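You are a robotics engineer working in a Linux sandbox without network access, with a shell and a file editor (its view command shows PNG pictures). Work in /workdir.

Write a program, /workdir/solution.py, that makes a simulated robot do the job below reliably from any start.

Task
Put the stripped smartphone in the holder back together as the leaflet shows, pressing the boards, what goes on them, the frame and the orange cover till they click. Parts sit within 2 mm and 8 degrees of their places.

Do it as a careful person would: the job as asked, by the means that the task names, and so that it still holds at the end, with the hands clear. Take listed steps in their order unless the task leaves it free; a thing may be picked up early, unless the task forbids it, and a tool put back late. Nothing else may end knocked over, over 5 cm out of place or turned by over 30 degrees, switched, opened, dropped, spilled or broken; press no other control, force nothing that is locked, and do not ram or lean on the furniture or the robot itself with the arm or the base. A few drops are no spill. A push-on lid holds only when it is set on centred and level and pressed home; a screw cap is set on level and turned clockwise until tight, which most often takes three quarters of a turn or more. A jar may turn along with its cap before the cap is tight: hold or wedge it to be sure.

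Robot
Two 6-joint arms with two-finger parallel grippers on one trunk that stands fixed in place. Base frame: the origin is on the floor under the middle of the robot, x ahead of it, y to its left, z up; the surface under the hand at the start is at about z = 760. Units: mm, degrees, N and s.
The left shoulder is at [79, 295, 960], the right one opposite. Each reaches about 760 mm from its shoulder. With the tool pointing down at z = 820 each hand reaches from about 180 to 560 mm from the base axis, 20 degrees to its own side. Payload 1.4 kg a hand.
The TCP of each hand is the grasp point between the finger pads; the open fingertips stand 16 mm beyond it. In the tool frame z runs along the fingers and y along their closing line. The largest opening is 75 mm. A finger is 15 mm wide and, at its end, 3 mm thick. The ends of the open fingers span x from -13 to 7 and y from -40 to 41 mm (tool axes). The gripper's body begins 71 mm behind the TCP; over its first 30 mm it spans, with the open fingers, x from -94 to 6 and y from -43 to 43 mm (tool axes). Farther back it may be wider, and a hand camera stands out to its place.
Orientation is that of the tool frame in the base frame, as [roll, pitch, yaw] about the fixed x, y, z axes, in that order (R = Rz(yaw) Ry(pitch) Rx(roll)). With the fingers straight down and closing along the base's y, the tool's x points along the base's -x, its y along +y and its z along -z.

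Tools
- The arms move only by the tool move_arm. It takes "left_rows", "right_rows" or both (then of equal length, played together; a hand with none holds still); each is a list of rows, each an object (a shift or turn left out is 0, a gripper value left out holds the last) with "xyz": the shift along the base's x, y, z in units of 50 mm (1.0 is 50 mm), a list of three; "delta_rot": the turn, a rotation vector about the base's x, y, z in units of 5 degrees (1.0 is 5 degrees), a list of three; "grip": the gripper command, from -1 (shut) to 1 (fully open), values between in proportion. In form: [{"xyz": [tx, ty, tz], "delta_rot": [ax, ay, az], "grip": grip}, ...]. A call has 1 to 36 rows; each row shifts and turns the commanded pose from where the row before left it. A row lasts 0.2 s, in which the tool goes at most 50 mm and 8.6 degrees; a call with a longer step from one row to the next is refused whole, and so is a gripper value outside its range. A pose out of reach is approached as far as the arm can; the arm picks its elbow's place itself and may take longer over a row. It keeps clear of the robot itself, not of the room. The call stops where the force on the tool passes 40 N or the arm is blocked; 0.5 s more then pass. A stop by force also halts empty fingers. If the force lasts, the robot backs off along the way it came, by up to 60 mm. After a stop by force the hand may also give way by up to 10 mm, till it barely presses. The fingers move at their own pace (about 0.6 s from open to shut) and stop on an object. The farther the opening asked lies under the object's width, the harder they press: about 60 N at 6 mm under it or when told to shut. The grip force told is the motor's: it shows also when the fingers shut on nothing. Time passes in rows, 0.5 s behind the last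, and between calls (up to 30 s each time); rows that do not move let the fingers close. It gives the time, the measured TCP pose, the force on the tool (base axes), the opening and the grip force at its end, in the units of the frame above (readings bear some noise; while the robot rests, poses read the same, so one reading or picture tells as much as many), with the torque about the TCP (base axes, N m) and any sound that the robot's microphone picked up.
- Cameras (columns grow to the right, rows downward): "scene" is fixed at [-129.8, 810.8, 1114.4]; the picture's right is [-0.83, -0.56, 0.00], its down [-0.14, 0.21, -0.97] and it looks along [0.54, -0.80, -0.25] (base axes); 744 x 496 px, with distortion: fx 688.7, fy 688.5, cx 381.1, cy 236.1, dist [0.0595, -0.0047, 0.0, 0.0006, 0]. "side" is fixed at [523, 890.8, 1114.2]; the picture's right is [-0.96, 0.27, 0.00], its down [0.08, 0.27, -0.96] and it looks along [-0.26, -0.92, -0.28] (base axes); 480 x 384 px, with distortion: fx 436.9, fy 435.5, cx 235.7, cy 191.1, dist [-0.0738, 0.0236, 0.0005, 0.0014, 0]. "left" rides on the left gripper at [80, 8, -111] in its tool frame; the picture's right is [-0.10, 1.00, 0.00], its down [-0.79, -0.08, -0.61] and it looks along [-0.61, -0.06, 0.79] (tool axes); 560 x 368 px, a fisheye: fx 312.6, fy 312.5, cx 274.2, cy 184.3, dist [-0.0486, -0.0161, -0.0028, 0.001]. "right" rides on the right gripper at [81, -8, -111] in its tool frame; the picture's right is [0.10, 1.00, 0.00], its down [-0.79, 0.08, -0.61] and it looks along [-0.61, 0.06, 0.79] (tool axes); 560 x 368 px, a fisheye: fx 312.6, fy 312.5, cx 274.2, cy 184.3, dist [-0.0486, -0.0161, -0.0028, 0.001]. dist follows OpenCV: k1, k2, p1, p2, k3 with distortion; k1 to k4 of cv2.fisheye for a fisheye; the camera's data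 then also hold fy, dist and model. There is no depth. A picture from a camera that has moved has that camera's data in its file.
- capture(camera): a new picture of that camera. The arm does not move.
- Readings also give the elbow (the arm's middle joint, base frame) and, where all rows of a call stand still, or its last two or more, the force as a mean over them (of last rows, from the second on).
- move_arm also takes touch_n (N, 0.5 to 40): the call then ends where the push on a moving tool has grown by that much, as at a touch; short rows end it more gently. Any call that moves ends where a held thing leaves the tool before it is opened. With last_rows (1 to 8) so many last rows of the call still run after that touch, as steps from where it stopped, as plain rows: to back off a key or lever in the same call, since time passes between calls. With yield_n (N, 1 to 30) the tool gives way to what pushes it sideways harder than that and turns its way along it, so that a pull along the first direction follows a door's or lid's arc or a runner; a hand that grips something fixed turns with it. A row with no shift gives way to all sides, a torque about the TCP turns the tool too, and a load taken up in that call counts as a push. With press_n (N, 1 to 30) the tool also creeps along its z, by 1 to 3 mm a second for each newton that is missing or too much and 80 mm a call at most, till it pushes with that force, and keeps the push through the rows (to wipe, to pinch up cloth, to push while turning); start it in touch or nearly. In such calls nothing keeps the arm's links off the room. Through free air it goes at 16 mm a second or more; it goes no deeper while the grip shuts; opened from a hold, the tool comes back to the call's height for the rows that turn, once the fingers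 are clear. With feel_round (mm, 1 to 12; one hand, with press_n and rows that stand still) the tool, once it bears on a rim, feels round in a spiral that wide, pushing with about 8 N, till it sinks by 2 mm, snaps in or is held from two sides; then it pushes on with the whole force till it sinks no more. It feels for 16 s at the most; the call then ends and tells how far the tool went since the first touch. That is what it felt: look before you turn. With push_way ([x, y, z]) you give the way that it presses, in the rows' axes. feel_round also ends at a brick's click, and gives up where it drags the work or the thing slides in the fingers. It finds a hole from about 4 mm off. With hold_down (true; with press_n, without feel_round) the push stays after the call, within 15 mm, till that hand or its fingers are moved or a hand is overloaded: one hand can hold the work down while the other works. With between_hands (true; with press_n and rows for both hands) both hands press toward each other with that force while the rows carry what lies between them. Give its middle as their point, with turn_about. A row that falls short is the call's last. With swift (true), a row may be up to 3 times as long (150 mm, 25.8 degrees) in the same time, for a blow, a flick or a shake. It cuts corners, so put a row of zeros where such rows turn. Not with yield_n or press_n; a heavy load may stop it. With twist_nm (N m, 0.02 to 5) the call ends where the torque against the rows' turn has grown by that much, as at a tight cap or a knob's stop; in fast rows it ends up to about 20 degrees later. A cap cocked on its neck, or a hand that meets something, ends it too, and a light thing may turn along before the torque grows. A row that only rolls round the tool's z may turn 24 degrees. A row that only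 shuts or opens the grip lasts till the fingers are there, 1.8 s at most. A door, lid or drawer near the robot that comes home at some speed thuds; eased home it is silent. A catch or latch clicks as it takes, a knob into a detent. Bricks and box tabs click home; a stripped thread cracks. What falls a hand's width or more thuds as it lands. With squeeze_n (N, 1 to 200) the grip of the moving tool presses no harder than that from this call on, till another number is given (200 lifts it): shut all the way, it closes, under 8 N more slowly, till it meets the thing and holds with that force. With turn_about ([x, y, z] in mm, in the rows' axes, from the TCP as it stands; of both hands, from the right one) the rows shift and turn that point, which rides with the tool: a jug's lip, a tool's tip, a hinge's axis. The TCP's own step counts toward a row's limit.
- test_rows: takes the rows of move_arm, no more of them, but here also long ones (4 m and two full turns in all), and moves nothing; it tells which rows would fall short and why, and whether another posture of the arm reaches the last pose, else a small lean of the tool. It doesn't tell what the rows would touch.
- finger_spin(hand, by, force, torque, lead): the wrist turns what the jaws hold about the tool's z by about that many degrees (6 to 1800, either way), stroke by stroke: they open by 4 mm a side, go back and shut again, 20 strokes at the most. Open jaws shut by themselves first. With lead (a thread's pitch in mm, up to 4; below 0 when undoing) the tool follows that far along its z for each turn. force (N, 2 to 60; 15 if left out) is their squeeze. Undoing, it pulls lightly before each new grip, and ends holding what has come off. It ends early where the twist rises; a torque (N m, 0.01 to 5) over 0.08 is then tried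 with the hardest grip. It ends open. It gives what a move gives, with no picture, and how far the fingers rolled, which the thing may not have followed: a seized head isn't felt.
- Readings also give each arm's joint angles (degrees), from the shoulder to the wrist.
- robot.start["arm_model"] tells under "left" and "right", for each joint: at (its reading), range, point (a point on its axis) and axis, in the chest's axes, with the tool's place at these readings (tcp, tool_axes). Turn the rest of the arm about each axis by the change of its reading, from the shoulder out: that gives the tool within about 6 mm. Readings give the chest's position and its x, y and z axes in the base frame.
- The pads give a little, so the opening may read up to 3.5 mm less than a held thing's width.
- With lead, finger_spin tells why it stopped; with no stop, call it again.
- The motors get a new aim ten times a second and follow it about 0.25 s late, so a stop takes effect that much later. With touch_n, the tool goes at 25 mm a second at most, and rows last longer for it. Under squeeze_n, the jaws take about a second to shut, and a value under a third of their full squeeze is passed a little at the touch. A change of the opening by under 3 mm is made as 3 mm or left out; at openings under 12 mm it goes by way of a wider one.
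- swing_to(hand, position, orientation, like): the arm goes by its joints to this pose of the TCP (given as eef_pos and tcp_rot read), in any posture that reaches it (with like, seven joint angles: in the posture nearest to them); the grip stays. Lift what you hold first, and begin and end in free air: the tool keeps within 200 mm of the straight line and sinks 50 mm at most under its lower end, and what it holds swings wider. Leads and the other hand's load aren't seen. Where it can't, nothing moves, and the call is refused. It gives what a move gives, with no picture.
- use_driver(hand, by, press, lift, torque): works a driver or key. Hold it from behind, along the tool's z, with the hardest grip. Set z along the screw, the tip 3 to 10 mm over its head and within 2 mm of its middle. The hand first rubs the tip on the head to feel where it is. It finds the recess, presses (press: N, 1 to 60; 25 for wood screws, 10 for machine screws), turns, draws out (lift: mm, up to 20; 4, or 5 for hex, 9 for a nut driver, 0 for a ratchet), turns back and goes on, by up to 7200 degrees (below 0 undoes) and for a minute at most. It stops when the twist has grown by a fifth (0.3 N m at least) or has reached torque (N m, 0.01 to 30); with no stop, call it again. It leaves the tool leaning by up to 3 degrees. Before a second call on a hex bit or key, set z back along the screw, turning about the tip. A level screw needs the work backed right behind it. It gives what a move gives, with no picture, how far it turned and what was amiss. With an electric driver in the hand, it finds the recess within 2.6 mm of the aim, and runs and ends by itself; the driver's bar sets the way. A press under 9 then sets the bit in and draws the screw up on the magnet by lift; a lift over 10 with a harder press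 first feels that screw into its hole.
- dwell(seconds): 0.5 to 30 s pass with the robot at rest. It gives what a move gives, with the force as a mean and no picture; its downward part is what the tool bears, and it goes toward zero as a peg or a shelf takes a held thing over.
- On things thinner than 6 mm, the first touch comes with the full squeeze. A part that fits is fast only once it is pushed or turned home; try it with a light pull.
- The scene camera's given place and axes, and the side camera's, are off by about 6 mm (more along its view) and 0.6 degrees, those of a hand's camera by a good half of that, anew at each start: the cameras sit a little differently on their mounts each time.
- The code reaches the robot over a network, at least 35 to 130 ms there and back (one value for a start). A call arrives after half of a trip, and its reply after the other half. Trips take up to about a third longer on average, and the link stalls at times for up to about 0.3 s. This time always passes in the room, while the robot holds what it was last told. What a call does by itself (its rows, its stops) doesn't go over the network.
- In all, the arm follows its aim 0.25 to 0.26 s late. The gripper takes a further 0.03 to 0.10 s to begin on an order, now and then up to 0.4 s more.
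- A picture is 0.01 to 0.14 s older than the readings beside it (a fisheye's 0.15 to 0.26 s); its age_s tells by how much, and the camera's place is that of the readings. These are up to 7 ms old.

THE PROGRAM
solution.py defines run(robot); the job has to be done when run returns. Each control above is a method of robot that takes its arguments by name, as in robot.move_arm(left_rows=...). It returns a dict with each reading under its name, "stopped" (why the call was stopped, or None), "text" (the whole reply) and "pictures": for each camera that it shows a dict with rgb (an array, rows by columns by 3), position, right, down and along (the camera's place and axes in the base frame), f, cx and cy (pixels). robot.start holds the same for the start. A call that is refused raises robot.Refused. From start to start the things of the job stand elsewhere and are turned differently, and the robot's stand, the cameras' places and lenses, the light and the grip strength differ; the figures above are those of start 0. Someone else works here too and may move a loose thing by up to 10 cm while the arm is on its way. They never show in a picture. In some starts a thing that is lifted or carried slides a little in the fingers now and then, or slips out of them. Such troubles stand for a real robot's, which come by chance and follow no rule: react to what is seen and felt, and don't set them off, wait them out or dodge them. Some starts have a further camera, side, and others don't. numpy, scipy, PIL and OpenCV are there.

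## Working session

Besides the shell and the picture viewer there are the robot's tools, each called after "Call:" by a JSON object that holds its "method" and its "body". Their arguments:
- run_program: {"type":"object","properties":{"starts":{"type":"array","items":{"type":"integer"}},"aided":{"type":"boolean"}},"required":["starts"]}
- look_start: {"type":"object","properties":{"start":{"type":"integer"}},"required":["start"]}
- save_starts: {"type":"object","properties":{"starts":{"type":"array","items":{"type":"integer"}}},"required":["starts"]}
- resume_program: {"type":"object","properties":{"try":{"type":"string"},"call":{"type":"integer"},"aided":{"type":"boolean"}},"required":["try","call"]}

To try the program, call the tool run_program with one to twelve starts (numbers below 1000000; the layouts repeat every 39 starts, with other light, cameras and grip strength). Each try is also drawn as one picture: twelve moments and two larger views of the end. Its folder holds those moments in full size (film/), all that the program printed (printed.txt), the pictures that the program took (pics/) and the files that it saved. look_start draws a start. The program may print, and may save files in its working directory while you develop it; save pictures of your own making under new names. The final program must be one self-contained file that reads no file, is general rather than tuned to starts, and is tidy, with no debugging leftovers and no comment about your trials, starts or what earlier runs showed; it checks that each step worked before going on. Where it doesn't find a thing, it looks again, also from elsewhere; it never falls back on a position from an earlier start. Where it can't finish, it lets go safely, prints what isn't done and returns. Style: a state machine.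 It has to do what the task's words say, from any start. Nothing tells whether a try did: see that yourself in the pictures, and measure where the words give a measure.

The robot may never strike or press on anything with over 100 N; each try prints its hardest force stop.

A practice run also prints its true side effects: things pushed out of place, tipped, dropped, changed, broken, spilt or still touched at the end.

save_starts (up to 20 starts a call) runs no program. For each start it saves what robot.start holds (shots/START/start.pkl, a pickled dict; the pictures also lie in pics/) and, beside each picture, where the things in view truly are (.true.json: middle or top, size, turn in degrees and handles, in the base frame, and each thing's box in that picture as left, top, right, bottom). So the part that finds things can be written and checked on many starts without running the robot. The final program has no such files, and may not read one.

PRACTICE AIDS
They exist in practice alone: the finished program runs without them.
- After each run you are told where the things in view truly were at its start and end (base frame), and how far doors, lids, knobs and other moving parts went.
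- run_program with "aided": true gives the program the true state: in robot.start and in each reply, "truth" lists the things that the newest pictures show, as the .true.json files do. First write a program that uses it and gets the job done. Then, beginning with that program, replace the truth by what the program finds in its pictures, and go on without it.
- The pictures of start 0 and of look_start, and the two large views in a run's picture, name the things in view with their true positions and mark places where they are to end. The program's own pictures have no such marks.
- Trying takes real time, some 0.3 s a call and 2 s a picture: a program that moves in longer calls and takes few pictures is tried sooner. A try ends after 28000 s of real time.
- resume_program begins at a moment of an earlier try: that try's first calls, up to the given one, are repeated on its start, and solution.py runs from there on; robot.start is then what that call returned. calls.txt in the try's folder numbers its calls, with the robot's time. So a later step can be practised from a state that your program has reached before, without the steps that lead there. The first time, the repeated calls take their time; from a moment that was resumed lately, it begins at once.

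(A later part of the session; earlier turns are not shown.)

```bash
cd /workdir/dev; cat src/30_view.py src/35_find.py
```

```text
# ---------------------------------------------------------------- pictures

MAT_SHADE, TABLE_SHADE, WOOD_SHADE = np.float32([[0.36, 0.92, 1.09], [0.28, 0.24, 0.21], [1.35, 1.0, 0.33]])
BENCH_SPREAD = np.float32([0.14, 0.045, 0.03])


def tint(shades):
    """Colours as brightness (log), red over green, and green over blue."""
    red, green, blue = np.moveaxis(shades, -1, 0)
    whole = red + green + blue + 0.2
    return np.stack([np.log(whole), (red - green) / whole, (green - blue) / whole], -1)


def likeness(change, spread):
    """From 0 to 1: how little a difference of tints is."""
    change = change / spread
    return (1 + np.einsum("...i,...i", change, change) / 10) ** -3


def average(image, weight, reach, otherwise):
    """The weighted mean round each pixel, and how much weight there is."""
    both = np.dstack([image * weight[..., None], weight]).astype(np.float32)
    both = cv2.GaussianBlur(cv2.resize(both, None, fx=0.25, fy=0.25, interpolation=cv2.INTER_AREA), (0, 0), reach / 4)
    both = cv2.resize(both, weight.shape[::-1])
    return (both[..., :-1] + 0.02 * otherwise) / (both[..., -1:] + 0.02), both[..., -1:]


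class View:
    """A picture with its lens and its camera's pose."""

    def __init__(self, picture):
        self.rgb = picture["rgb"]
        self.focal = np.array([picture["f"], picture.get("fy", picture["f"])])
        self.centre = np.array([picture["cx"], picture["cy"]])
        self.dist = np.array(picture.get("dist", np.zeros(5)), float)
        self.fisheye = picture.get("model") == "fisheye"
        axes = np.array([picture["right"], picture["down"], picture["along"]]).T
        self.camera = pose(Rotation.from_matrix(axes).as_matrix(), picture["position"])
        self.free = np.zeros(self.rgb.shape[:2], bool)
        self.free[4:-4, 4:-4] = True
        self.q = self.opening = self.hand = None

    def shades(self):
        """Its colours with the mat as the standard of light."""
        image = self.rgb.astype(np.float32)
        mat = (blueness(image) > 0.9) & self.free
        if mat.sum() < 200:
            mat = self.free
        else:
            cast = np.median(image[mat][:, 1] / image[mat][:, 2]) / 0.84
            image *= np.float32([1 / cast, 1, cast])
        light = image[..., 1:].mean(2, keepdims=True)
        return image / (average(light, mat, 24, np.median(light[mat]))[0] + 1)

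    def tints(self):
        return tint(self.shades)

    def bare(self):
        """The colours of the bench without the things on it, and how much the picture is like that (0 to 1)."""
        mat, fits = self.cover([MAT_RIM]), []
        for colour, region in ((MAT_SHADE, mat), (TABLE_SHADE, ~mat), (WOOD_SHADE, ~mat)):
            for slack in (2.2, 1.0):
                weight = likeness(self.tints - tint(colour), slack * BENCH_SPREAD) ** 3 * (region & self.free & self.bench)
                colour, support = average(self.shades, weight, 14, colour)
            fits.append((colour, cv2.GaussianBlur(weight, (0, 0), 2) + support[..., 0]))
        (blue, _), (table, table_support), (wood, wood_support) = fits
        beyond = np.where((table_support > wood_support)[..., None], table, wood)
        blend = ((self.shades - beyond) * (blue - beyond)).sum(2) / ((blue - beyond) ** 2).sum(2)
        near = cv2.blur(np.float32(mat), (7, 7))
        colours = beyond + (blue - beyond) * np.clip(blend, near > 0.99, near > 0.01)[..., None]
        change = self.tints - tint(colours)
        change[..., 0] *= np.where(change[..., 0] < 0, 0.45, 1)      # it may lie in a shadow
        return colours, likeness(change, BENCH_SPREAD)

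    def bench(self):
        """The pixels that show where parts may lie."""
        return self.cover([BENCH_RIM]) & ~self.cover([LEAFLET_RIM])

    def cover(self, rims=(), solids=()):
        """The pixels within these outlines, or behind these small convex things."""
        mask = np.zeros(self.free.shape, np.uint8)
        for points in rims:
            cv2.fillPoly(mask, [np.rint(self.pixels(points)).astype(np.int32)], 1)
        for points in solids:
            cv2.fillConvexPoly(mask, cv2.convexHull(np.rint(self.pixels(points)).astype(np.int32)), 1)
        return mask > 0

    @property
    def eye(self):
        return self.camera[:3, 3]

    def lens(self, points):
        """Pixels of points in the camera's frame."""
        k, flat, depth = self.dist, points[..., :2], points[..., 2:]
        if self.fisheye:
            radius = np.linalg.norm(flat, axis=-1, keepdims=True) + 1e-9
            angle = np.minimum(np.arctan2(radius, depth), 1.3)
            a2 = angle * angle
            flat = flat * angle * (1 + a2 * (k[0] + a2 * (k[1] + a2 * (k[2] + a2 * k[3])))) / radius
        else:
            flat = np.clip(flat / np.maximum(depth, 1e-3), -1.2, 1.2)
            r2 = (flat * flat).sum(-1, keepdims=True)
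            flat = flat * (1 + r2 * (k[0] + r2 * k[1]))
        return flat * self.focal + self.centre

    def pixels(self, points):
        return self.lens(apply(inverse(self.camera), points))

    def shows(self, pixels, seen=None):
        rows, columns = self.free.shape
        u = np.clip(np.rint(pixels[..., 0]).astype(int), 0, columns - 1)
        v = np.clip(np.rint(pixels[..., 1]).astype(int), 0, rows - 1)
        return (self.free if seen is None else seen)[v, u]

    def colours(self, pixels, image=None):
        flat = pixels.astype(np.float32).reshape(-1, pixels.shape[-2], 2)
        image = self.rgb.astype(np.float32) if image is None else image
        parts = [cv2.remap(image, flat[i:i + 30000], None, cv2.INTER_LINEAR) for i in range(0, len(flat), 30000)]
        return np.concatenate(parts).reshape(*pixels.shape[:-1], -1)

    def plan(self, x, y, z):
        """Colours on a level grid (rows x, columns y), and where they are seen."""
        pixels = self.pixels(np.stack(np.broadcast_arrays(x[:, None], y[None], z), -1))
        return self.colours(pixels), self.shows(pixels)

    def hide_hand(self, mount, margin, cargo=()):
        """Leaves out what the fingers, and any convex things in them, cover."""
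        hidden = np.zeros(self.free.shape, np.uint8)
        fingers = [finger_corners(self.opening, side) for side in (-1, 1)]
        for piece in [*(f[:12] for f in fingers), *(f[8:] for f in fingers), *cargo]:
            corners = self.lens(apply(inverse(mount), piece))
            cv2.fillConvexPoly(hidden, cv2.convexHull(np.rint(16 * corners).astype(np.int32)), 1, shift=4)
        hidden = cv2.dilate(hidden, cv2.getStructuringElement(cv2.MORPH_ELLIPSE, (2 * margin + 1,) * 2))
        v, u = np.indices(hidden.shape)
        self.free = (hidden == 0) & (np.hypot(u - self.centre[0], v - self.centre[1]) < 0.9 * self.focal[0])
        self.free &= (v > 3) & (v < self.centre[1] + 0.3 * self.focal[1]) & (u > 3) & (u < u.max() - 3)


def find_edges(view, placed, edges, reach):
    """Looks across each visible model edge for the picture's edge.

    Returns its offsets (pixels), their strengths, and the offsets' slopes for a twist of the model.
    """
    to_camera = inverse(view.camera) @ placed
    sight = unit(inverse(to_camera)[:3, 3] - edges[:, :3])
    edges = edges[((sight * edges[:, 12:15]).sum(1) > 0.03) | ((sight * edges[:, 15:18]).sum(1) > 0.03)]
    points = apply(to_camera, edges[:, :3])
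    pixels = view.lens(points)
    seen = view.shows(pixels)
    edges, points, pixels = edges[seen], points[seen], pixels[seen]
    if not len(edges):
        return np.zeros(0), np.zeros(0), np.zeros((0, 6))
    slopes = np.stack([view.lens(points + 0.01 * axis) - pixels for axis in to_camera[:3, :3].T], 1) / 0.01
    along = unit((slopes * edges[:, 3:6, None]).sum(1))
    across = np.stack([-along[:, 1], along[:, 0]], 1)
    across *= np.where(((slopes * edges[:, 6:9, None]).sum(1) * across).sum(1) < 0, -1, 1)[:, None]
    steps = np.arange(-reach - 1, reach + 1.01, 0.5)
    grid = (pixels[:, None, None] + steps[:, None, None] * across[:, None, None]
            + np.array([-1.0, 0, 1])[:, None] * along[:, None, None]).astype(np.float32)
    profile = cv2.remap(view.rgb.astype(np.float32), grid.reshape(len(edges), -1, 2), None, cv2.INTER_CUBIC)
    profile = profile.reshape(len(edges), len(steps), 3, 3).mean(2)
    change, steps = profile[:, 2:] - profile[:, :-2], steps[1:-1]
    size = np.linalg.norm(change, axis=2) + 1e-6
    expected = np.maximum((change * edges[:, None, 9:12]).sum(2), 0) ** 2 / size
    response = np.where(edges[:, 9:12].any(1)[:, None], expected, size)
    before, middle, after = response[:, :-2], response[:, 1:-1], response[:, 2:]
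    merit = np.where((middle >= before) & (middle >= after), middle, 0) * np.exp(-0.5 * (steps[1:-1] / reach) ** 2)
    best = np.arange(len(edges)), merit.argmax(1)
    a, b, c = before[best], middle[best], after[best]
    offsets = steps[1:-1][best[1]] + 0.25 * np.clip((a - c) / (a - 2 * b + c - 1e-9), -1, 1)
    slopes = (slopes * across[:, None]).sum(2)
    return offsets, np.where(merit[best] > 0, b, 0), np.hstack([slopes, np.cross(edges[:, :3], slopes)])


@dataclass
class Fit:
    pose: np.ndarray
    information: np.ndarray
    matched: float      # how many sample points lie on an edge of the picture
    share: float        # and what part of the visible ones that is
    resemblance: float = 0.0


def fit_edges(sights, start, information, reaches, expected=None):
    """The pose at which edge models lie best on their pictures; sights are (view, edges) pairs."""
    expected = start if expected is None else expected
    placed, total, matched, count = start, information, 0.0, 0
    for reach in reaches:
        offsets, strengths, slopes = map(np.concatenate, zip(*(
            find_edges(view, placed, edges, reach) for view, edges in sights)))
        trust = strengths ** 2 / (strengths ** 2 + 6.0 ** 2)
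        strayed, twist = to_twist(inverse(expected) @ placed), np.zeros(6)
        for width in (0.8, 0.6, 0.4, 0.3, 0.3):
            weights = 4 * trust / (1 + ((offsets - slopes @ twist) / max(width * reach, 0.5)) ** 2) ** 2
            total = (slopes * weights[:, None]).T @ slopes + information
            twist = np.linalg.solve(total, slopes.T @ (weights * offsets) - information @ strayed)
        placed = placed @ from_twist(twist)
        matched, count = (trust * (np.abs(offsets - slopes @ twist) < 0.7)).sum(), len(offsets)
    return Fit(placed, total, matched, matched / max(count, 1))


def blueness(colours):
    """From 0 to 1: how much a colour is the mat's."""
    red, green, blue = np.moveaxis(colours, -1, 0)
    cool = (np.minimum(green, blue) - red) / (np.maximum(green, blue) + 25)
    even = green / (blue + 1)
    return np.clip((cool - 0.14) / 0.14, 0, 1) * np.clip((even - 0.58) / 0.1, 0, 1) * np.clip((1.25 - even) / 0.15, 0, 1)


def find_mat(views, height):
    """The mat frame in the base frame, roughly, from pictures whose cameras are in the base frame."""
    cell, best = 5.0, (0.0, None)
    x, y = np.arange(-100, 1100, cell), np.arange(-800, 800, cell)
    votes = np.zeros((len(x), len(y)), np.float32)
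    for view in views:
        colours, seen = view.plan(x, y, height)
        blue = blueness(colours)
        votes += seen * (blue - 0.5 * (1 - blue) * (colours[..., 0] > 1.3 * colours[..., 2] + 10) - 0.1)
    u, v = np.meshgrid(np.arange(-50, 51) * cell, np.arange(-80, 81) * cell, indexing="ij")
    for bearing in range(-12, 13, 2):
        local = apply(turn("z", -bearing), np.stack([u, v, 0 * u], -1))
        depth = np.minimum.reduce([local[..., 0] - MAT[0], MAT[1] - local[..., 0],
                                   local[..., 1] - MAT[2], MAT[3] - local[..., 1]])
        pattern = (np.clip(depth / cell, -1, 1) * (depth > -40)).astype(np.float32)
        scores = cv2.matchTemplate(votes, pattern, cv2.TM_CCORR) / (pattern > 0).sum()
        i, j = np.unravel_index(scores.argmax(), scores.shape)
        if scores[i, j] > best[0]:
            best = scores[i, j], shift(x[i + 50], y[j + 80], height) @ turn("z", bearing)
    return best[1] if best[0] > 0.25 else None


def find_bench(view):
    """Guesses at the bench's pose in a view whose camera pose may be far off."""
    cell = 2.0
    x, y = np.arange(-260, 150, cell), np.arange(-400, 400, cell)
    u, v = np.meshgrid(x[20:-20], y[20:-20], indexing="ij")
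    low, low_seen = view.plan(x, y, 0.0)
    high, high_seen = view.plan(x, y, JAW_Z)
    blue = (blueness(low) - 0.5) * low_seen
    yellow = np.clip(5 * (high[..., 1] - high[..., 2]) / (high.sum(-1) + 30), 0, 1) * high_seen
    guesses = []
    for bearing in (-6, -3, 0, 3, 6):
        a, b, _ = np.moveaxis(apply(turn("z", -bearing), np.stack([u, v, 0 * u], -1)), -1, 0)
        depth = np.minimum.reduce([a - MAT[0], MAT[1] - a, b - MAT[2], MAT[3] - b])
        jaws = sum(((a > x0 - 1) & (a < x1 + 1) & (b > y0) & (b < y1)) for x0, x1, y0, y1 in JAWS).astype(np.float32)
        patterns = ((blue, np.clip(depth / 6, -1, 1) * (np.abs(depth) < 25)),
                    (yellow, 12 * (cv2.GaussianBlur(jaws, (0, 0), 1) - cv2.GaussianBlur(jaws, (0, 0), 3))))
        scores = [cv2.matchTemplate(image.astype(np.float32), pattern.astype(np.float32), cv2.TM_CCORR)
                  for image, pattern in patterns]
        for score in (scores[0] + scores[1], scores[1]):
            i, j = np.unravel_index(score.argmax(), score.shape)
            guesses.append(shift((i - 20) * cell, (j - 20) * cell) @ turn("z", bearing))
    return guesses


# ---------------------------------------------------------------- finding parts

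def over_mat(points):
    """How far points lie within the mat's outline (negative outside)."""
    x, y = points[..., 0], points[..., 1]
    return np.minimum(np.minimum(x - MAT[0], MAT[1] - x), np.minimum(y - MAT[2], MAT[3] - y))


def over_holder(point, margin=0.0):
    return bool(np.all(np.abs(point[:2]) < np.array(HOLDER[:2]) + margin))


class Drawing:
    """How a part at a pose looks from a place; project gives the pixels of points."""

    def __init__(self, part, placed, eye, project, margin):
        pixels = project(apply(placed, part.points))
        self.corner = np.floor(pixels.min(0)).astype(int) - margin
        self.size = np.ceil(pixels.max(0)).astype(int) + margin + 1 - self.corner
        self.fine = 3 if self.size.max() < 80 else 1
        pixels = np.rint(16 * ((pixels - self.corner + 0.5) * self.fine - 0.5)).astype(np.int32)
        self.faces = np.zeros(self.size[::-1] * self.fine, np.uint8)      # the face at each spot, counted from one
        sights = apply(inverse(placed), eye) - part.points[part.starts[:-1]]
        for face in np.flatnonzero((sights * part.normals).sum(1) > 0):
            cv2.fillPoly(self.faces, [pixels[part.starts[face]:part.starts[face + 1]]],
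                         int(face) + 1 if part.paints[face] else 0, shift=4)

    def painted(self, values, blur):
        """The picture of a row of values for each face, blurred like a camera's."""
        image = np.vstack([0 * values[0], values]).astype(np.float32)[self.faces]
        return cv2.GaussianBlur(cv2.resize(image, self.size, interpolation=cv2.INTER_AREA), (0, 0), blur)


def compare(view, seen, part, placed, shifts, on_bench=True):
    """The evidence in a view for a part at a pose moved by each of these level shifts, and how much of it is seen.

    A pixel speaks for it where it looks like the part rather than like the bare bench; one close
    round it speaks against it where it doesn't look like the bench.
    """
    middle = apply(placed, part.middle)
    centre = view.pixels(middle + np.vstack([np.zeros(3), np.column_stack([shifts, 0 * shifts[:, 0]])]))
    scale = view.focal[0] / np.linalg.norm(middle - view.eye)
    drawing = Drawing(part, placed, view.eye, view.pixels, round(3 * scale) + 2)
    rows, columns = np.indices(drawing.size[::-1]) + drawing.corner[::-1, None, None]
    bare, plain = view.bare
    limits = np.array(seen.shape) - 1
    ground = bare[np.clip(rows, 0, limits[0]), np.clip(columns, 0, limits[1])] if on_bench else np.full(rows.shape + (3,), 0.7)
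    lit = np.clip((part.normals @ placed[2, :3] - 0.15) / 0.7, 0, 1)[:, None]
    shine = part.looks[:, 3:]
    aside = np.interp(shine, (0, 1), SIDE_LIGHT[0]) + np.interp(shine, (0, 1), SIDE_LIGHT[1]) * ground.mean((0, 1))
    doubt = lit * (0.15 + 0.12 * shine) + (1 - lit) * 0.35 + 0.6 * lit * (1 - lit)
    image = drawing.painted(np.hstack([part.looks[:, :3] * (lit + (1 - lit) * aside), 0 * lit + 1, doubt]), BLUR)
    share = image[..., 3]
    expected = tint(image[..., :3] + (1 - share[..., None]) * ground)
    slope = np.hypot(*np.gradient(expected, axis=(0, 1)))
    spread = np.hypot((image[..., 4:] + 0.15 * (1 - share[..., None])) * np.float32(SPREAD), EDGE * slope)
    outside = cv2.distanceTransform(np.uint8(share < 0.3), cv2.DIST_L2, 3)
    stride = 1 + int(math.sqrt(share.sum() / 250))
    chosen = (rows % stride == 0) & (columns % stride == 0)
    inner, ring = chosen & (share > (0.4 if on_bench else 0.8)), chosen & (outside > 1.5) & (outside < 1.5 + 2.5 * scale)
    offsets = np.rint(centre[1:] - centre[0]).astype(int)

    def spots(where):
        return (np.clip(rows[where] + offsets[:, 1:], 0, limits[0]), np.clip(columns[where] + offsets[:, :1], 0, limits[1]))

    at, about, count = spots(inner), spots(ring), max(inner.sum(), 1)
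    like = likeness(view.tints[at] - expected[inner], spread[inner])
    if DEBUG == 2: DUMP.append((view.shades[spots(share > -1)][0].reshape(*share.shape, 3), image[..., :3] + (1 - share[..., None]) * ground, likeness(view.tints[spots(share > -1)][0].reshape(*share.shape, 3) - expected, spread), (plain * seen)[spots(share > -1)][0].reshape(share.shape), ((view.tints[at] - expected[inner]) / spread[inner])[0][seen[at][0]]))  # dev
    if not on_bench:
        return (seen[at] * like).sum(1) / count, seen[at].sum(1) / count
    evidence = (seen[at] * (2 * like - 1 - plain[at] * (1 - like))).sum(1) - 0.5 * (seen[about] * (1 - plain[about])).sum(1)
    return evidence / count, seen[at].sum(1) / count


SIDE_LIGHT = ((0.19, 0.07), (0.13, 0.27))
BLUR, EDGE, SPREAD = 0.9, 0.6, (1, 0.2, 0.14)


class Chart:
    """The whole bench from straight above, pieced together from many views."""

    CELL, ORIGIN, HEIGHT = 2.0, np.array([-226.0, -380.0]), 4.0

    def __init__(self, sights):
        x, y = np.arange(self.ORIGIN[0], 112, self.CELL), np.arange(self.ORIGIN[1], -self.ORIGIN[1], self.CELL)
        grid = np.stack(np.broadcast_arrays(x[:, None], y[None], self.HEIGHT), -1)
        total, mixed = 1e-9, 0.0
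        for view, seen in sights:
            pixels = view.pixels(grid)
            layers = view.colours(pixels, np.dstack([view.tints, 1 - view.bare[1]]).astype(np.float32))
            weight = view.colours(pixels, np.float32(seen)) * (200 / np.linalg.norm(grid - view.eye, axis=2)[..., None]) ** 6
            total, mixed = total + weight, mixed + weight * layers
        self.seen = total[..., 0] > 0.002
        self.tints, self.strange = np.float32(mixed / total)[..., :3], np.float32((mixed / total)[..., 3] * self.seen)

    def peaks(self, scores, least, apart, count):
        scores, places = scores.copy(), []
        while len(places) < count and scores.max() > least:
            i, j = np.unravel_index(scores.argmax(), scores.shape)
            places.append(self.ORIGIN + self.CELL * np.array([i, j]))
            cv2.circle(scores, (int(j), int(i)), round(apart / self.CELL), -1.0, -1)
        return places

    def specks(self):
        """Where something small may lie."""
        near, far = (cv2.GaussianBlur(self.strange, (0, 0), mm / self.CELL) for mm in (2.8, 8))
        return self.peaks(near - 0.8 * far, 0.13, 9, 45)

    def likely_places(self, part):
        """Where a large part may lie."""
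        paints, best = {paint for paint in part.paints if paint}, -1.0
        layers = {paint: self.seen * (2 * likeness(self.tints - tint(paint.rgb), (0.3, 0.06, 0.045)) + self.strange - 1.5)
                  for paint in paints}
        for bearing in bearings_of(part, np.eye(4)):
            drawing = Drawing(part, turn("z", bearing), 1e5 * UP, lambda points: points[:, 1::-1] / self.CELL, 1)
            masks = {paint: drawing.painted(np.equal(part.paints, paint)[:, None], 0.3) for paint in paints}
            score = sum(cv2.filter2D(np.float32(layers[paint]), -1, mask, anchor=(-drawing.corner).tolist(), borderType=0)
                        for paint, mask in masks.items())
            best = np.maximum(best, score / sum(mask.sum() for mask in masks.values()))
        return self.peaks(best, -0.15, 0.6 * part.radius, 3)


def bearings_of(part, facing):
    """Enough bearings to try for a part on this face."""
    span = 360 / part.symmetry if abs(facing[2, 2]) > 0.5 else 360
    return np.linspace(0, span, math.ceil(span / min(20, 300 / part.radius)), endpoint=False)


def levels_at(part, place, reach):
    """The heights of what may bear a part near a place; None stands for leaning on the mat's edge."""
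    depth = over_mat(np.asarray(place))
    return ([0.0] * int(depth > -reach) + [TABLE_Z] * int(depth < reach - min(part.half))
            + [None] * int(-part.radius - reach < depth < reach) + [STAND_Z] * int(part.on_stand and depth > 0))


def resting(part, facing, place, level):
    """The pose of a part with this rotation whose middle is over a place."""
    rotation, corners = facing[:3, :3], part.corners - part.middle
    if level is None:
        beyond = np.array([MAT[0] - place[0], place[0] - MAT[1], MAT[2] - place[1], place[1] - MAT[3]])
        outward = np.array([[-1, 0, 0], [1, 0, 0], [0, -1, 0], [0, 1, 0]])[beyond.argmax()]
        extent, thickness, tilt = (corners @ rotation.T @ outward).max(), (corners @ rotation[2]).max(), 0.0
        for _ in range(4):
            tilt = min(50 * DEG, math.atan2(-TABLE_Z, beyond.max() + extent * math.cos(tilt) - thickness * math.sin(tilt)))
        rotation, level = spin(np.cross(UP, outward), tilt) @ rotation, TABLE_Z
    return shift(place[0], place[1], level - (corners @ rotation[2]).min()) @ pose(rotation) @ shift(*-part.middle)


@dataclass
class Find:
    score: float
    pose: np.ndarray
    level: float


def sights_of(views, hidden):
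    """Each view with the pixels in which it shows the bench, and not one of these things."""
    return [(view, view.free & view.bench & ~view.cover(solids=hidden)) for view in views]


def best_sights(sights, part, place, count=3):
    ring = np.array([[place[0] + x, place[1] + y, 3.0] for x, y in itertools.product(np.linspace(-0.6, 0.6, 3) * part.radius, repeat=2)])
    merits = [view.shows(view.pixels(ring), seen).mean() * (200 / np.linalg.norm(view.eye - ring[4])) ** 2 for view, seen in sights]
    return [sights[i] for i in np.argsort(merits)[::-1][:count] if merits[i] > 0.25 * max(merits) > 0]


def search(sights, part, around, reach, bearings, facing, level, hopeless=-math.inf):
    """The best pose of a part within reach of a place, and the evidence for it."""
    step = np.clip(min(part.half) / 3, 1.4, 4)
    spread = step * np.arange(-(reach // step), reach // step + 1)
    shifts = np.stack(np.meshgrid(spread, spread), -1).reshape(-1, 2)
    fine = np.stack(np.meshgrid(*[np.linspace(-1, 1, 5)] * 2), -1).reshape(-1, 2)
    around, swing = np.array(around[:2], float), np.ptp(bearings) / max(len(bearings) - 1, 1)
    for some in (2, 4, 4):
        poses = [resting(part, turn("z", bearing) @ facing, around, level) for bearing in bearings]
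        scores, shares = np.array([np.sum([compare(*sight, part, placed, shifts) for sight in sights[:some]], axis=0)
                                   for placed in poses]).swapaxes(0, 1)
        scores /= np.maximum(shares, 0.8)
        i, j = np.unravel_index(scores.argmax(), scores.shape)
        around += shifts[j]
        found = Find(scores[i, j], shift(*shifts[j]) @ poses[i], level)
        if found.score < hopeless:
            break
        bearings, shifts = np.unique(bearings[i] + swing * np.linspace(-0.6, 0.6, 3 if part.small else 5)), step * fine
        step, swing = step / 2.5, swing / 2.5
    depth = over_mat(around)
    if level == 0 and depth < -1.5 or level is None and depth > 2.5 or level == TABLE_Z and depth > 2 - min(*part.half, part.height / 2):
        found.score -= 0.3      # it couldn't lie so
    return found


def search_lies(sights, part, place, reach, facings):
    """The best way for a part to lie near a place; the plain ways are preferred."""
    best = Find(-0.5, None, None)
    for facing, level in itertools.product(facings, levels_at(part, place, reach) if sights else []):
        find = search(sights, part, place, reach, bearings_of(part, facing), facing, level, best.score - 0.3)
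        find.score -= 0.08 * (facing[2, 2] < 0.5) + 0.05 * (level is None) + 0.05 * (part.on_stand and level != STAND_Z)
        best = max(best, find, key=lambda f: f.score)
    return best


def silhouette(part, placed, margin=1.5):
    return apply(placed, part.corners + margin * np.sign(part.corners - part.middle) * [1, 1, 0.3])


def take_stock(views, parts, hidden, shunned):
    """Finds these parts in the views, the large ones first; shunned are (part, place) pairs known to be wrong."""
    found, hidden = {}, list(hidden)
    for least, faces, small in ((0.1, 1, False), (0.25, 1, True), (-0.1, 4, True)):
        missing = [part for part in parts if part not in found and (small or not part.small)]
        if not missing:
            continue
        sights, offers = sights_of(views, hidden), []
        chart = Chart(sights)
        specks = chart.specks()
        for part in missing:
            for place in specks if part.small else chart.likely_places(part):
                if all(np.linalg.norm(place - at) > 8 for other, at in shunned if other is part):
                    find = search_lies(best_sights(sights, part, place), part, place, 5 if part.small else 7, part.facings()[:faces])
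                    if DEBUG and find.score > -0.3: print(faces, part.name, place, round(find.score, 2), find.level)  # dev
                    offers.append((find, part))
        offers = [offer for offer in offers if offer[0].score > least]
        for find, part in sorted(offers, key=lambda offer: -offer[0].score):
            middle = apply(find.pose, part.middle)[None]
            if part not in found and all(gap_to(middle, [(other.pose, p.blocks)]) > 2 for p, other in found.items()):
                found[part] = find
                hidden.append(silhouette(part, find.pose))
    return found


DEBUG, DUMP = False, []  # dev


def fit_part(views, part, start, information, reaches=(3, 2, 1.5), expected=None):
    sights = [(view, part.edges_from(apply(inverse(start), view.eye))) for view in views]
    return fit_edges(sights, start, information, reaches, expected)


def lying(placed, rise, tilt):
    """Information matrix of a part that lies on something, with its height and tilt known so well."""
    to_outer = np.kron(np.eye(2), placed[:3, :3])
    return to_outer.T @ certainty((2, 2, rise), (tilt, tilt, 8)) @ to_outer


def lies_flat(placed):
    return np.abs(placed[2, :3]).max() > math.cos(1.5 * DEG)


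def fit_lying(views, part, start):
    """The pose of a part on the bench, from a rough one."""
    if not lies_flat(start):
        return fit_part(views, part, start, lying(start, 1.2, 8 if part.small else 3), (4, 3, 2, 1.5)).pose
    flat = fit_part(views, part, start, lying(start, 0.03, 0.05))
    free = flat if part.small else fit_part(views, part, flat.pose, lying(start, 2, 3), (6, 4, 2.5, 1.5))
    return free.pose if free.matched > 1.15 * flat.matched + 5 else flat.pose


def resemblance(views, part, placed):
    """From 0 to 1: how well the pictures' colours match those of a part at a pose."""
    like, seen = np.sum([compare(view, view.free, part, placed, np.zeros((1, 2)), False) for view in views], axis=0)[:, 0]
    return like / (seen + 1e-6)


def best_fit(views, part, expected, information, nudges):
    """The best of several edge fits, begun at these shifts from where a part is expected."""
    fits = [fit_part(views, part, expected @ shift(*nudge), information, (2.5, 1.5, 1.5), expected) for nudge in nudges]
    for fit in fits:
        fit.resemblance = resemblance(views, part, fit.pose)
    return max(fits, key=lambda f: (f.share + 0.1) * (f.resemblance + 0.1) * (1 - 0.01 * apart(expected, f.pose)[0] ** 2))
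```

```bash
cd /workdir/dev; cat src/40_arm.py
```

```text
# ---------------------------------------------------------------- an arm

class Trouble(Exception):
    """A step that didn't go as planned."""


class Dropped(Trouble):
    """The part has left the fingers."""


class Chain:
    """An arm's joints as its motors reckon them, in the base frame."""

    def __init__(self, start, name):
        model = start["arm_model"][name]
        chest = pose(np.array(start["chest axes"]).T, start["chest position"])
        self.used = [i for i, (low, high) in enumerate(model["range"]) if high > low]
        self.zero = np.array(model["at"])[self.used] * DEG
        self.limits = np.array(model["range"])[self.used].T * DEG
        self.points = apply(chest, model["point"])[self.used]
        self.axes = unit(np.array(model["axis"]) @ chest[:3, :3].T)[self.used]
        self.tool = chest @ pose(np.array(model["tool_axes"]).T, model["tcp"])
        self.tool[:3, :3] = Rotation.from_matrix(self.tool[:3, :3]).as_matrix()

    def forward(self, q):
        """The tool's pose and its Jacobian."""
        rotation, place, axes, points = np.eye(3), np.zeros(3), [], []
        for axis, point, angle in zip(self.axes, self.points, q - self.zero):
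            axes.append(rotation @ axis)
            points.append(rotation @ point + place)
            rotation = rotation @ spin(axis, angle)
            place = points[-1] - rotation @ point
        tool = pose(rotation, place) @ self.tool
        a, r = np.array(axes).T, (tool[:3, 3] - np.array(points)).T
        return tool, np.array([a[1] * r[2] - a[2] * r[1], a[2] * r[0] - a[0] * r[2], a[0] * r[1] - a[1] * r[0], *a])

    def guess(self, goal):
        """Rough joint angles for a pose; None where the arm is too short for it."""
        upper, fore = np.linalg.norm(np.diff(self.points[1:4], axis=0), axis=1)
        shoulder = self.points[1] - self.points[0]
        x, y, z = apply(goal, WRIST) - self.points[0]
        bearing = math.atan2(y, x)
        pitch = math.atan2(goal[0, 2] * math.cos(bearing) + goal[1, 2] * math.sin(bearing), -goal[2, 2])
        out = math.hypot(x, y) - math.hypot(*shoulder[:2]) - WRIST_LINK * math.sin(pitch)
        up = z - shoulder[2] + WRIST_LINK * math.cos(pitch)
        span = math.hypot(out, up)
        if span > upper + fore + 2:
            return None
        bend = max(0.25, 2 * math.acos(min(1.0, span / (upper + fore))))
        raised = math.atan2(out, up) - bend / 2
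        roll = (math.atan2(-goal[0, 1], goal[1, 1]) - bearing + math.pi) % (2 * math.pi) - math.pi
        return np.array([bearing * self.axes[0, 2], raised, bend + 0.25, math.pi - pitch - raised - bend - 0.25,
                         math.pi / 2, roll * self.axes[5, 2]])

    def solve(self, goal, q, margin=0.0):
        """Joint angles for a pose, sought from q on; None where it is out of reach."""
        weights, last = np.array([1, 1, 1, 200, 200, 200.0]), math.inf
        for count in range(60):
            tool, jacobian = self.forward(q)
            miss = miss_between(tool, goal) * weights
            size = np.linalg.norm(miss)
            if size < 0.01:
                return q
            if count > 8 and size > 0.97 * last:
                break
            a, last = jacobian * weights[:, None], size
            change = np.linalg.solve(a.T @ a + np.eye(6) * (0.1 + 5 * size), a.T @ miss)
            q = np.clip(q + change * min(1, 0.5 / np.abs(change).max()), self.limits[0] + margin, self.limits[1] - margin)
        return None


class Arm:
    """One arm with its hand and camera. Poses are those of the true hand, in the mat frame.

    A Kalman filter learns from each picture of the bench how the true hand differs from the
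    readings: the base's pose, joint offsets, sag, the tool's seat and the joints' passing play.
    """

    BASE, OFFSET, SAG, SEAT, PLAY = slice(0, 6), slice(6, 12), slice(12, 15), slice(15, 21), slice(21, 27)
    PLAY_SPREAD = np.array([0.16, 0.1, 0.12, 0.24, 0.2, 0.2]) * DEG
    KICK = np.array([0.3, 1.2, 0.7, 0.3, 0.3, 0.6]) * DEG       # a passing push of the aim that overcomes friction
    LEAST = np.array([0.03, 0.04, 0.08, 0.08, 0.08, 0.2]) * DEG     # smaller steps aren't worth a kick
    STIFFNESS = np.array([80, 80, 80, 10, 10, 10.0]) * 1000     # N mm a radian

    def __init__(self, robot, name):
        self.robot, self.name = robot, name
        self.side = 1 if name == "left" else -1
        self.chain = Chain(robot.start, name)
        self.gripped = None     # the opening at which the fingers hold a part
        self.clicked = False
        self.read(robot.start)
        self.aim = self.q.copy()
        self.mount = inverse(self.reading) @ View(robot.start["pictures"][name]).camera
        self.base = np.eye(4)
        self.state = np.zeros(27)
        self.state[[4, 7]] = -0.8 * DEG, 0.65 * DEG
        self.spread = np.diag(np.concatenate([
            [20, 30, 5, 0.5 * DEG, 0.5 * DEG, 3 * DEG], np.array([1, 1, 1.5, 2.5, 2.5, 2.5]) * DEG,
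            np.full(3, 0.7 * DEG), [0.5, 0.5, 0.5, 0.25 * DEG, 0.25 * DEG, 0.25 * DEG], self.PLAY_SPREAD]) ** 2)
        self.seen_at = self.q.copy()
        self.kick = self.KICK.copy()
        self.load = np.zeros(6)     # the part of the aim that makes the hand press
        self.rest = self.chain.solve(hand_pose((270, 340 * self.side, 1000), 10 * self.side), self.q)

    # -- where the hand is

    def read(self, reply):
        self.reply = reply
        angles = Rotation.from_euler("xyz", reply[self.name + "_tcp_rot"], degrees=True)
        self.reading = pose(angles.as_matrix(), reply[self.name + "_eef_pos"])
        joints = np.array(reply[self.name + "_joint angles"])[self.chain.used] * DEG
        tool, jacobian = self.chain.forward(joints)
        weights = np.repeat([1 / 0.04, 1 / (0.035 * DEG)], 3)
        slopes = jacobian * weights[:, None]
        self.q = joints + np.linalg.solve(slopes.T @ slopes + np.eye(6) / (0.05 * DEG) ** 2,
                                          slopes.T @ (weights * miss_between(tool, self.reading)))
        self.force = np.array(reply.get(self.name + "_mean force", reply[self.name + "_force"]))
        self.opening, self.squeeze = reply[self.name + "_width"], reply[self.name + "_grasp_force"]
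        self.clicked |= "snap" in str(reply.get("heard"))

    def slack(self, q, state):
        """True joint angles less the read ones."""
        slack = state[self.OFFSET] + state[self.PLAY]
        slack[1:4] += state[self.SAG] * [math.sin(q[1]) + math.sin(q[1] + q[2]) - 1.5,
                                        math.sin(q[1] + q[2]) - 0.8, math.cos(q[1] + q[2] + q[3]) + 0.9]
        return slack

    def hand_at(self, q, state=None):
        state = self.state if state is None else state
        tool = self.chain.forward(q + self.slack(q, state))[0]
        return from_twist(state[self.BASE]) @ self.base @ tool @ from_twist(state[self.SEAT])

    @property
    def hand(self):
        return self.hand_at(self.q)

    @property
    def shoulder(self):
        return apply(self.base, self.chain.points[0])

    def joints_for(self, hand, near=None, margin=2.0):
        """The readings at which the true hand has this pose, or None."""
        tool = inverse(from_twist(self.state[self.BASE]) @ self.base) @ hand @ inverse(from_twist(self.state[self.SEAT]))
        guess = self.chain.guess(tool)
        q = None if guess is None else self.chain.solve(tool, guess if near is None else near, -4 * DEG)
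        if q is None:
            return None
        q = q - self.slack(q, self.state)
        low, high = self.chain.limits
        return q if np.all(q > low + margin * DEG) and np.all(q < high - margin * DEG) else None

    def capture(self):
        """A picture from the hand's camera, with the readings that belong to it."""
        view = View(self.robot.capture(camera=self.name)["pictures"][self.name])
        view.q, view.opening = self.q, self.opening
        return view

    def inside(self, view):
        """A view as one of the hand's own frame, for looking at what the fingers hold."""
        view = copy.copy(view)
        view.camera = self.mount
        view.hide_hand(self.mount, 1)
        return view

    def locate(self, view, edges, cargo=()):
        """Finds the bench in a picture, learns from it, and gives the view its true camera pose."""
        if self.load.any():     # a hand that presses is bent, and teaches nothing
            known = self.state.copy(), self.spread.copy(), self.seen_at, self.load
            self.load = np.zeros(6)
            self.spread[self.PLAY, self.PLAY] += np.diag((2 * self.PLAY_SPREAD) ** 2)
            self.locate(view, edges, cargo)
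            self.state, self.spread, self.seen_at, self.load = known
            return view
        kept = np.ones(27)
        kept[self.PLAY] = 0.9 * np.exp(-np.abs(view.q - self.seen_at) / (1.5 * DEG))
        self.state, self.spread, self.seen_at = self.state * kept, self.spread * np.outer(kept, kept), view.q
        self.spread[self.PLAY, self.PLAY] += np.diag((1 - kept[self.PLAY] ** 2) * self.PLAY_SPREAD ** 2)
        hand = self.hand_at(view.q)
        view.camera = hand @ self.mount
        view.hide_hand(self.mount, 3, cargo)
        slopes = np.array([to_twist(hand @ inverse(self.hand_at(view.q, self.state + nudge))) / 1e-4
                           for nudge in 1e-4 * np.eye(27)]).T
        information = np.linalg.inv(slopes @ self.spread @ slopes.T)
        fit = fit_edges([(view, edges)], np.eye(4), information, (6, 4, 2.5, 1.5))
        if fit.share < 0.5 or np.trace(np.linalg.inv(information)[:3, :3]) > 10 ** 2:
            tries = [fit_edges([(view, edges)], guess, information, (10, 7, 4, 2.5, 1.5), np.eye(4))
                     for guess in find_bench(view)]
            fit = max([fit] + tries, key=lambda f: f.matched)
        view.fit = fit      # dev
        if fit.matched > 40 and fit.share > 0.3:
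            gain = self.spread @ slopes.T @ information
            self.state = self.state + gain @ to_twist(fit.pose)
            self.spread = self.spread - gain @ (np.linalg.inv(information) - np.linalg.inv(fit.information)) @ gain.T
            self.spread = (self.spread + self.spread.T) / 2
            view.camera = inverse(fit.pose) @ view.camera
            left = inverse(self.hand_at(view.q)) @ view.camera @ inverse(self.mount)
            self.state[self.SEAT] = to_twist(from_twist(self.state[self.SEAT]) @ left)
        view.hand = view.camera @ inverse(self.mount)
        return view

    def find_mount(self, views):
        """Learns from the fingers' outlines how the camera truly sits on the hand."""
        for view in views:
            view.camera = np.eye(4)
        sights = [(view, moved(finger_edges(view.opening), inverse(self.mount))) for view in views]
        tries = [fit_edges(sights, shift(x, y), certainty((2, 2, 4), 0.2), (8, 5, 3, 2, 1.5), np.eye(4))
                 for x in (-3, 0, 3) for y in (-3, 0, 3)]
        fit = max(tries, key=lambda f: f.matched)
        self.mount = self.mount @ inverse(fit.pose)
        return fit

    # -- room

    def clearance(self, hand, opening=FULL_OPENING):
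        """How far the hand's body keeps from the bench, the leaflet and the robot's stand."""
        hull = apply(hand, HAND_HULL)
        near_holder = np.all(np.abs(hull[:, :2]) < np.array(HOLDER[:2]) + 30, axis=1)
        gaps = [(hull[:, 2] - np.where(near_holder, 32, 14)).min()]
        hull = np.vstack([hull, apply(hand, finger_corners(opening, 1)), apply(hand, finger_corners(opening, -1))])
        aside = np.maximum(LEAFLET_SPAN[0] - hull[:, 1], hull[:, 1] - LEAFLET_SPAN[1]) - 25
        gaps.append(np.maximum((hull - LEAFLET_FOOT) @ LEAFLET_NORMAL, aside).min())
        hull = apply(inverse(self.base), hull)
        gaps.append(np.maximum(hull[:, 0] - STAND_FRONT, hull[:, 2] - STAND_TOP).min() - 10)
        gaps.append(np.linalg.norm(np.abs(hull[:, :2]) - np.abs(self.chain.points[0, :2]), axis=1).min() - PILLAR)
        return min(gaps)

    def reach(self, hand, opening=FULL_OPENING, near=None):
        """Joint angles for a pose that leaves the hand room, or None."""
        return self.joints_for(hand, near) if self.clearance(hand, opening) > 3 else None

    def above(self, q):
        """Postures that lead from this one up to the travelling height."""
        hand, postures = self.hand_at(q), []
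        inward = unit((self.shoulder - hand[:3, 3]) * [1, 1, 0])
        while hand[2, 3] < TRAVEL_Z - 1:
            rise = min(TRAVEL_Z - hand[2, 3], 25.0)
            for draw in (0, 0.3, 0.7, 1.5):
                higher = shift(*(rise * (UP + draw * inward))) @ hand
                found = self.joints_for(higher, postures[-1] if postures else q, 0.5)
                if found is not None and found[2] > min(q[2], 14 * DEG) - DEG:
                    break
            else:
                break
            hand = higher
            postures.append(found)
        return postures

    def passable(self, start, end):
        ends = [self.hand_at(start), self.hand_at(end)]
        hands = [self.hand_at(start + (end - start) * part) for part in np.linspace(0, 1, 14)[1:-1]]
        return (min(map(self.clearance, hands)) > min(15, *(self.clearance(hand) - 3 for hand in ends))
                and min(hand[2, 3] for hand in hands) > min(TRAVEL_Z, *(hand[2, 3] for hand in ends)) - 8)

    def route(self, end):
        """Postures that lead to a goal over everything on the bench."""
        out, back = [self.aim] + self.above(self.aim), [end] + self.above(end)
        ways = [[]]
        for part in (0.3, 0.6, 1.0):
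            ways.append([q + part * (self.rest - q) * [0, 1, 1, 1, 1, 0] for q in (out[-1], back[-1])])
        for way in ways:
            stops = [out[-1]] + way + [back[-1]]
            if all(self.passable(a, b) for a, b in zip(stops, stops[1:])):
                break
        return out[1:] + way + back[::-1]

    # -- moving

    def rows(self, path):
        tools = [self.chain.forward(q)[0] for q in [self.aim, *path]]
        return [{"xyz": ((b[:3, 3] - a[:3, 3]) / 50).tolist(),
                 "delta_rot": (to_vector(b[:3, :3] @ a[:3, :3].T) / (5 * DEG)).tolist()}
                for a, b in zip(tools, tools[1:])]

    def play(self, path, opening=None, **options):
        """Sends joint angles as rows."""
        rows = self.rows(path)
        if opening is not None:
            rows[0]["grip"] = float(np.clip(2 * opening / FULL_OPENING - 1, -1, 1))
        for chunk in np.array_split(rows, math.ceil(len(rows) / 36)):
            self.read(self.robot.move_arm(**{self.name + "_rows": list(chunk)}, **options))
            if self.reply["stopped"]:
                self.aim, self.load = self.q.copy(), np.zeros(6)
            if self.gripped and (self.opening < self.gripped - 2.5 or self.squeeze < 8 or "left the tool" in str(self.reply["stopped"])):
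                self.aim, self.gripped = self.q.copy(), None
                raise Dropped("the part slipped out of the fingers")
            if self.reply["stopped"]:
                return False
        self.aim = np.array(path[-1])
        return True

    def ramp(self, stops, speed=35.0, start=None):
        """Joint angles from the aim through these postures, in steps that a row can make."""
        path = []
        for start, end in zip([self.aim if start is None else start] + stops, stops):
            knots = [self.chain.forward(start + (end - start) * part)[0] for part in np.linspace(0, 1, 7)]
            steps = np.array([apart(a, b) for a, b in zip(knots, knots[1:])])
            count = max(1, math.ceil(6.3 * (steps / (speed, min(7.5, speed))).max()))
            path += [start + (end - start) * i / count for i in range(1, count + 1)]
        return path

    def travel(self, end, opening=None):
        """Goes to a posture through free air."""
        if end is None:
            raise Trouble(f"the {self.name} arm doesn't reach that far")
        for _ in range(3):
            path = self.ramp(self.route(end))
            way = np.sign(end - ([self.aim] + path)[max(len(path) - 3, 0)])
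            went = self.play(path + [end + 0.7 * way * self.kick, end], opening)
            if went and np.all(np.array(apart(self.hand, self.hand_at(end))) < (14, 3)):
                return
            self.aim = self.q.copy()
        raise Trouble(f"the {self.name} arm can't get to its goal")

    def slopes(self, point, q):
        """How a point of the hand moves, and the hand turns, with each joint."""
        jacobian = np.kron(np.eye(2), self.base[:3, :3]) @ self.chain.forward(q + self.slack(q, self.state))[1]
        jacobian[:3] += np.cross(jacobian[3:].T, self.hand_at(q)[:3, :3] @ point).T
        return jacobian

    def step(self, stops, speed=12.0, opening=None, first=()):
        """Moves through these postures, with a kick that frees the joints from friction."""
        end = stops[-1]
        change = end - ([self.q] + stops)[-2]
        way = np.sign(change) * (np.abs(change) > self.LEAST)
        path = self.ramp([*first, *(q + way * self.kick for q in self.ramp(stops, speed, self.q))])
        if not self.play(path + [end, end], opening):
            raise Trouble(f"the {self.name} hand met something")

    def line(self, goal, point=TIP):
        """Postures that carry a point of the hand straight to where it is in a pose."""
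        start, stops = self.hand @ shift(*point), [self.q]
        miss = miss_between(start, goal @ shift(*point))
        count = math.ceil(max(np.linalg.norm(miss[:3]) / 12, np.linalg.norm(miss[3:]) / (3 * DEG), 0.1))
        for part in np.arange(1, count + 1) / count:
            there = pose(from_vector(part * miss[3:]) @ start[:3, :3], start[:3, 3] + part * miss[:3])
            stops.append(self.joints_for(there @ shift(*-point), stops[-1], 1.0))
            if stops[-1] is None:
                raise Trouble(f"the {self.name} arm doesn't reach that far")
        return stops[1:]

    def glide(self, goal, point=TIP, speed=12.0, opening=None):
        self.aim = self.q.copy()
        self.step(self.line(goal, point), speed, opening)

    def servo(self, goal, mm, degrees=1.0, point=TIP, tries=10):
        """Brings a point of the hand to where it is in a pose near by; tells whether it got within the tolerance."""
        tolerance = np.concatenate([np.broadcast_to(mm, 3), np.broadcast_to(degrees, 3) * DEG])
        weights = tolerance[:3].min() / tolerance
        for count in range(tries + 1):
            miss = miss_between(self.hand @ shift(*point), goal @ shift(*point))
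            self.aim = self.q.copy()
            self.count = count      # dev
            if np.abs(miss / tolerance).max() < 1 + max(count - tries / 2, 0) / tries:
                return True
            if count == tries:
                return False
            if np.linalg.norm(miss[:3]) > 5 or np.linalg.norm(miss[3:]) > 2.5 * DEG:
                self.glide(goal, point)
                continue
            slopes = self.slopes(point, self.q) * weights[:, None]
            reluctance = np.diag(np.array([0.2, 0.3, 1, 0.6, 1, 0.8]) * (1 if count else 0.3) / DEG) ** 2
            change = np.linalg.solve(slopes.T @ slopes + reluctance, slopes.T @ (weights * miss))
            before = self.q
            self.step([self.aim + change * (0.7 if count else 0.9)])
            made, asked = (self.q - before) * np.sign(change), np.abs(change) > 1.5 * self.LEAST
            self.kick *= np.where(asked & (made < 0.2 * np.abs(change)), 1.08, 1)
            self.kick *= np.where(asked & (made > 1.5 * np.abs(change) + self.LEAST), 0.88, 1)
            self.kick = np.clip(self.kick, 0.6 * self.KICK, 1.7 * self.KICK)

    def land(self, drop, early, point=TIP):
        """Goes straight down onto what lies this far below, or up to so much higher, and stays lightly on it."""
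        self.aim, start = self.q.copy(), apply(self.hand, point)[2]
        self.step(self.line(shift(z=-drop - 3.5) @ self.hand, point), 3.0)
        for _ in range(3):
            if start - apply(self.hand, point)[2] < drop - early:       # friction has held the arm up
                self.play([self.aim + self.line(shift(z=-2) @ self.hand, point)[-1] - self.q] * 2)
        self.load = self.aim - self.q

    def bear(self, forces, point=TIP, stops=None):
        """Presses with these forces in turn at a point of the hand, which meanwhile passes through postures."""
        anchor, path = self.aim - self.load - self.q, []
        for force, q in zip(forces, stops or [self.q] * len(forces)):
            self.load = self.slopes(point, q)[:3].T @ force / self.STIFFNESS
            path.append(anchor + q + self.load)
        if not self.play(self.ramp(path) + path[-1:]):
            raise Trouble(f"the {self.name} hand met something")

    def lift(self, rise):
        """Stops pressing and rises, straight or, where the arm is too short for that, towards the shoulder."""
        self.load = np.zeros(6)
        inward = unit((self.shoulder - self.hand[:3, 3]) * [1, 1, 0])
        goals = [shift(*(rise * (UP + draw * inward))) @ self.hand for draw in (0, 0.3, 0.8)]
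        goal = next((goal for goal in goals if self.joints_for(goal, self.q, 1.0) is not None), goals[0])
        self.step(self.line(goal), 8, None, self.ramp([self.q]) + [self.q])

    def grip(self, opening, squeeze):
        self.gripped = None
        self.play([self.aim] * (2 + min(5, int(abs(opening - self.opening) / 3))), opening, squeeze_n=squeeze)

    def park(self):
        if np.abs(self.q - self.rest).max() > 3 * DEG:
            self.travel(self.rest)
```

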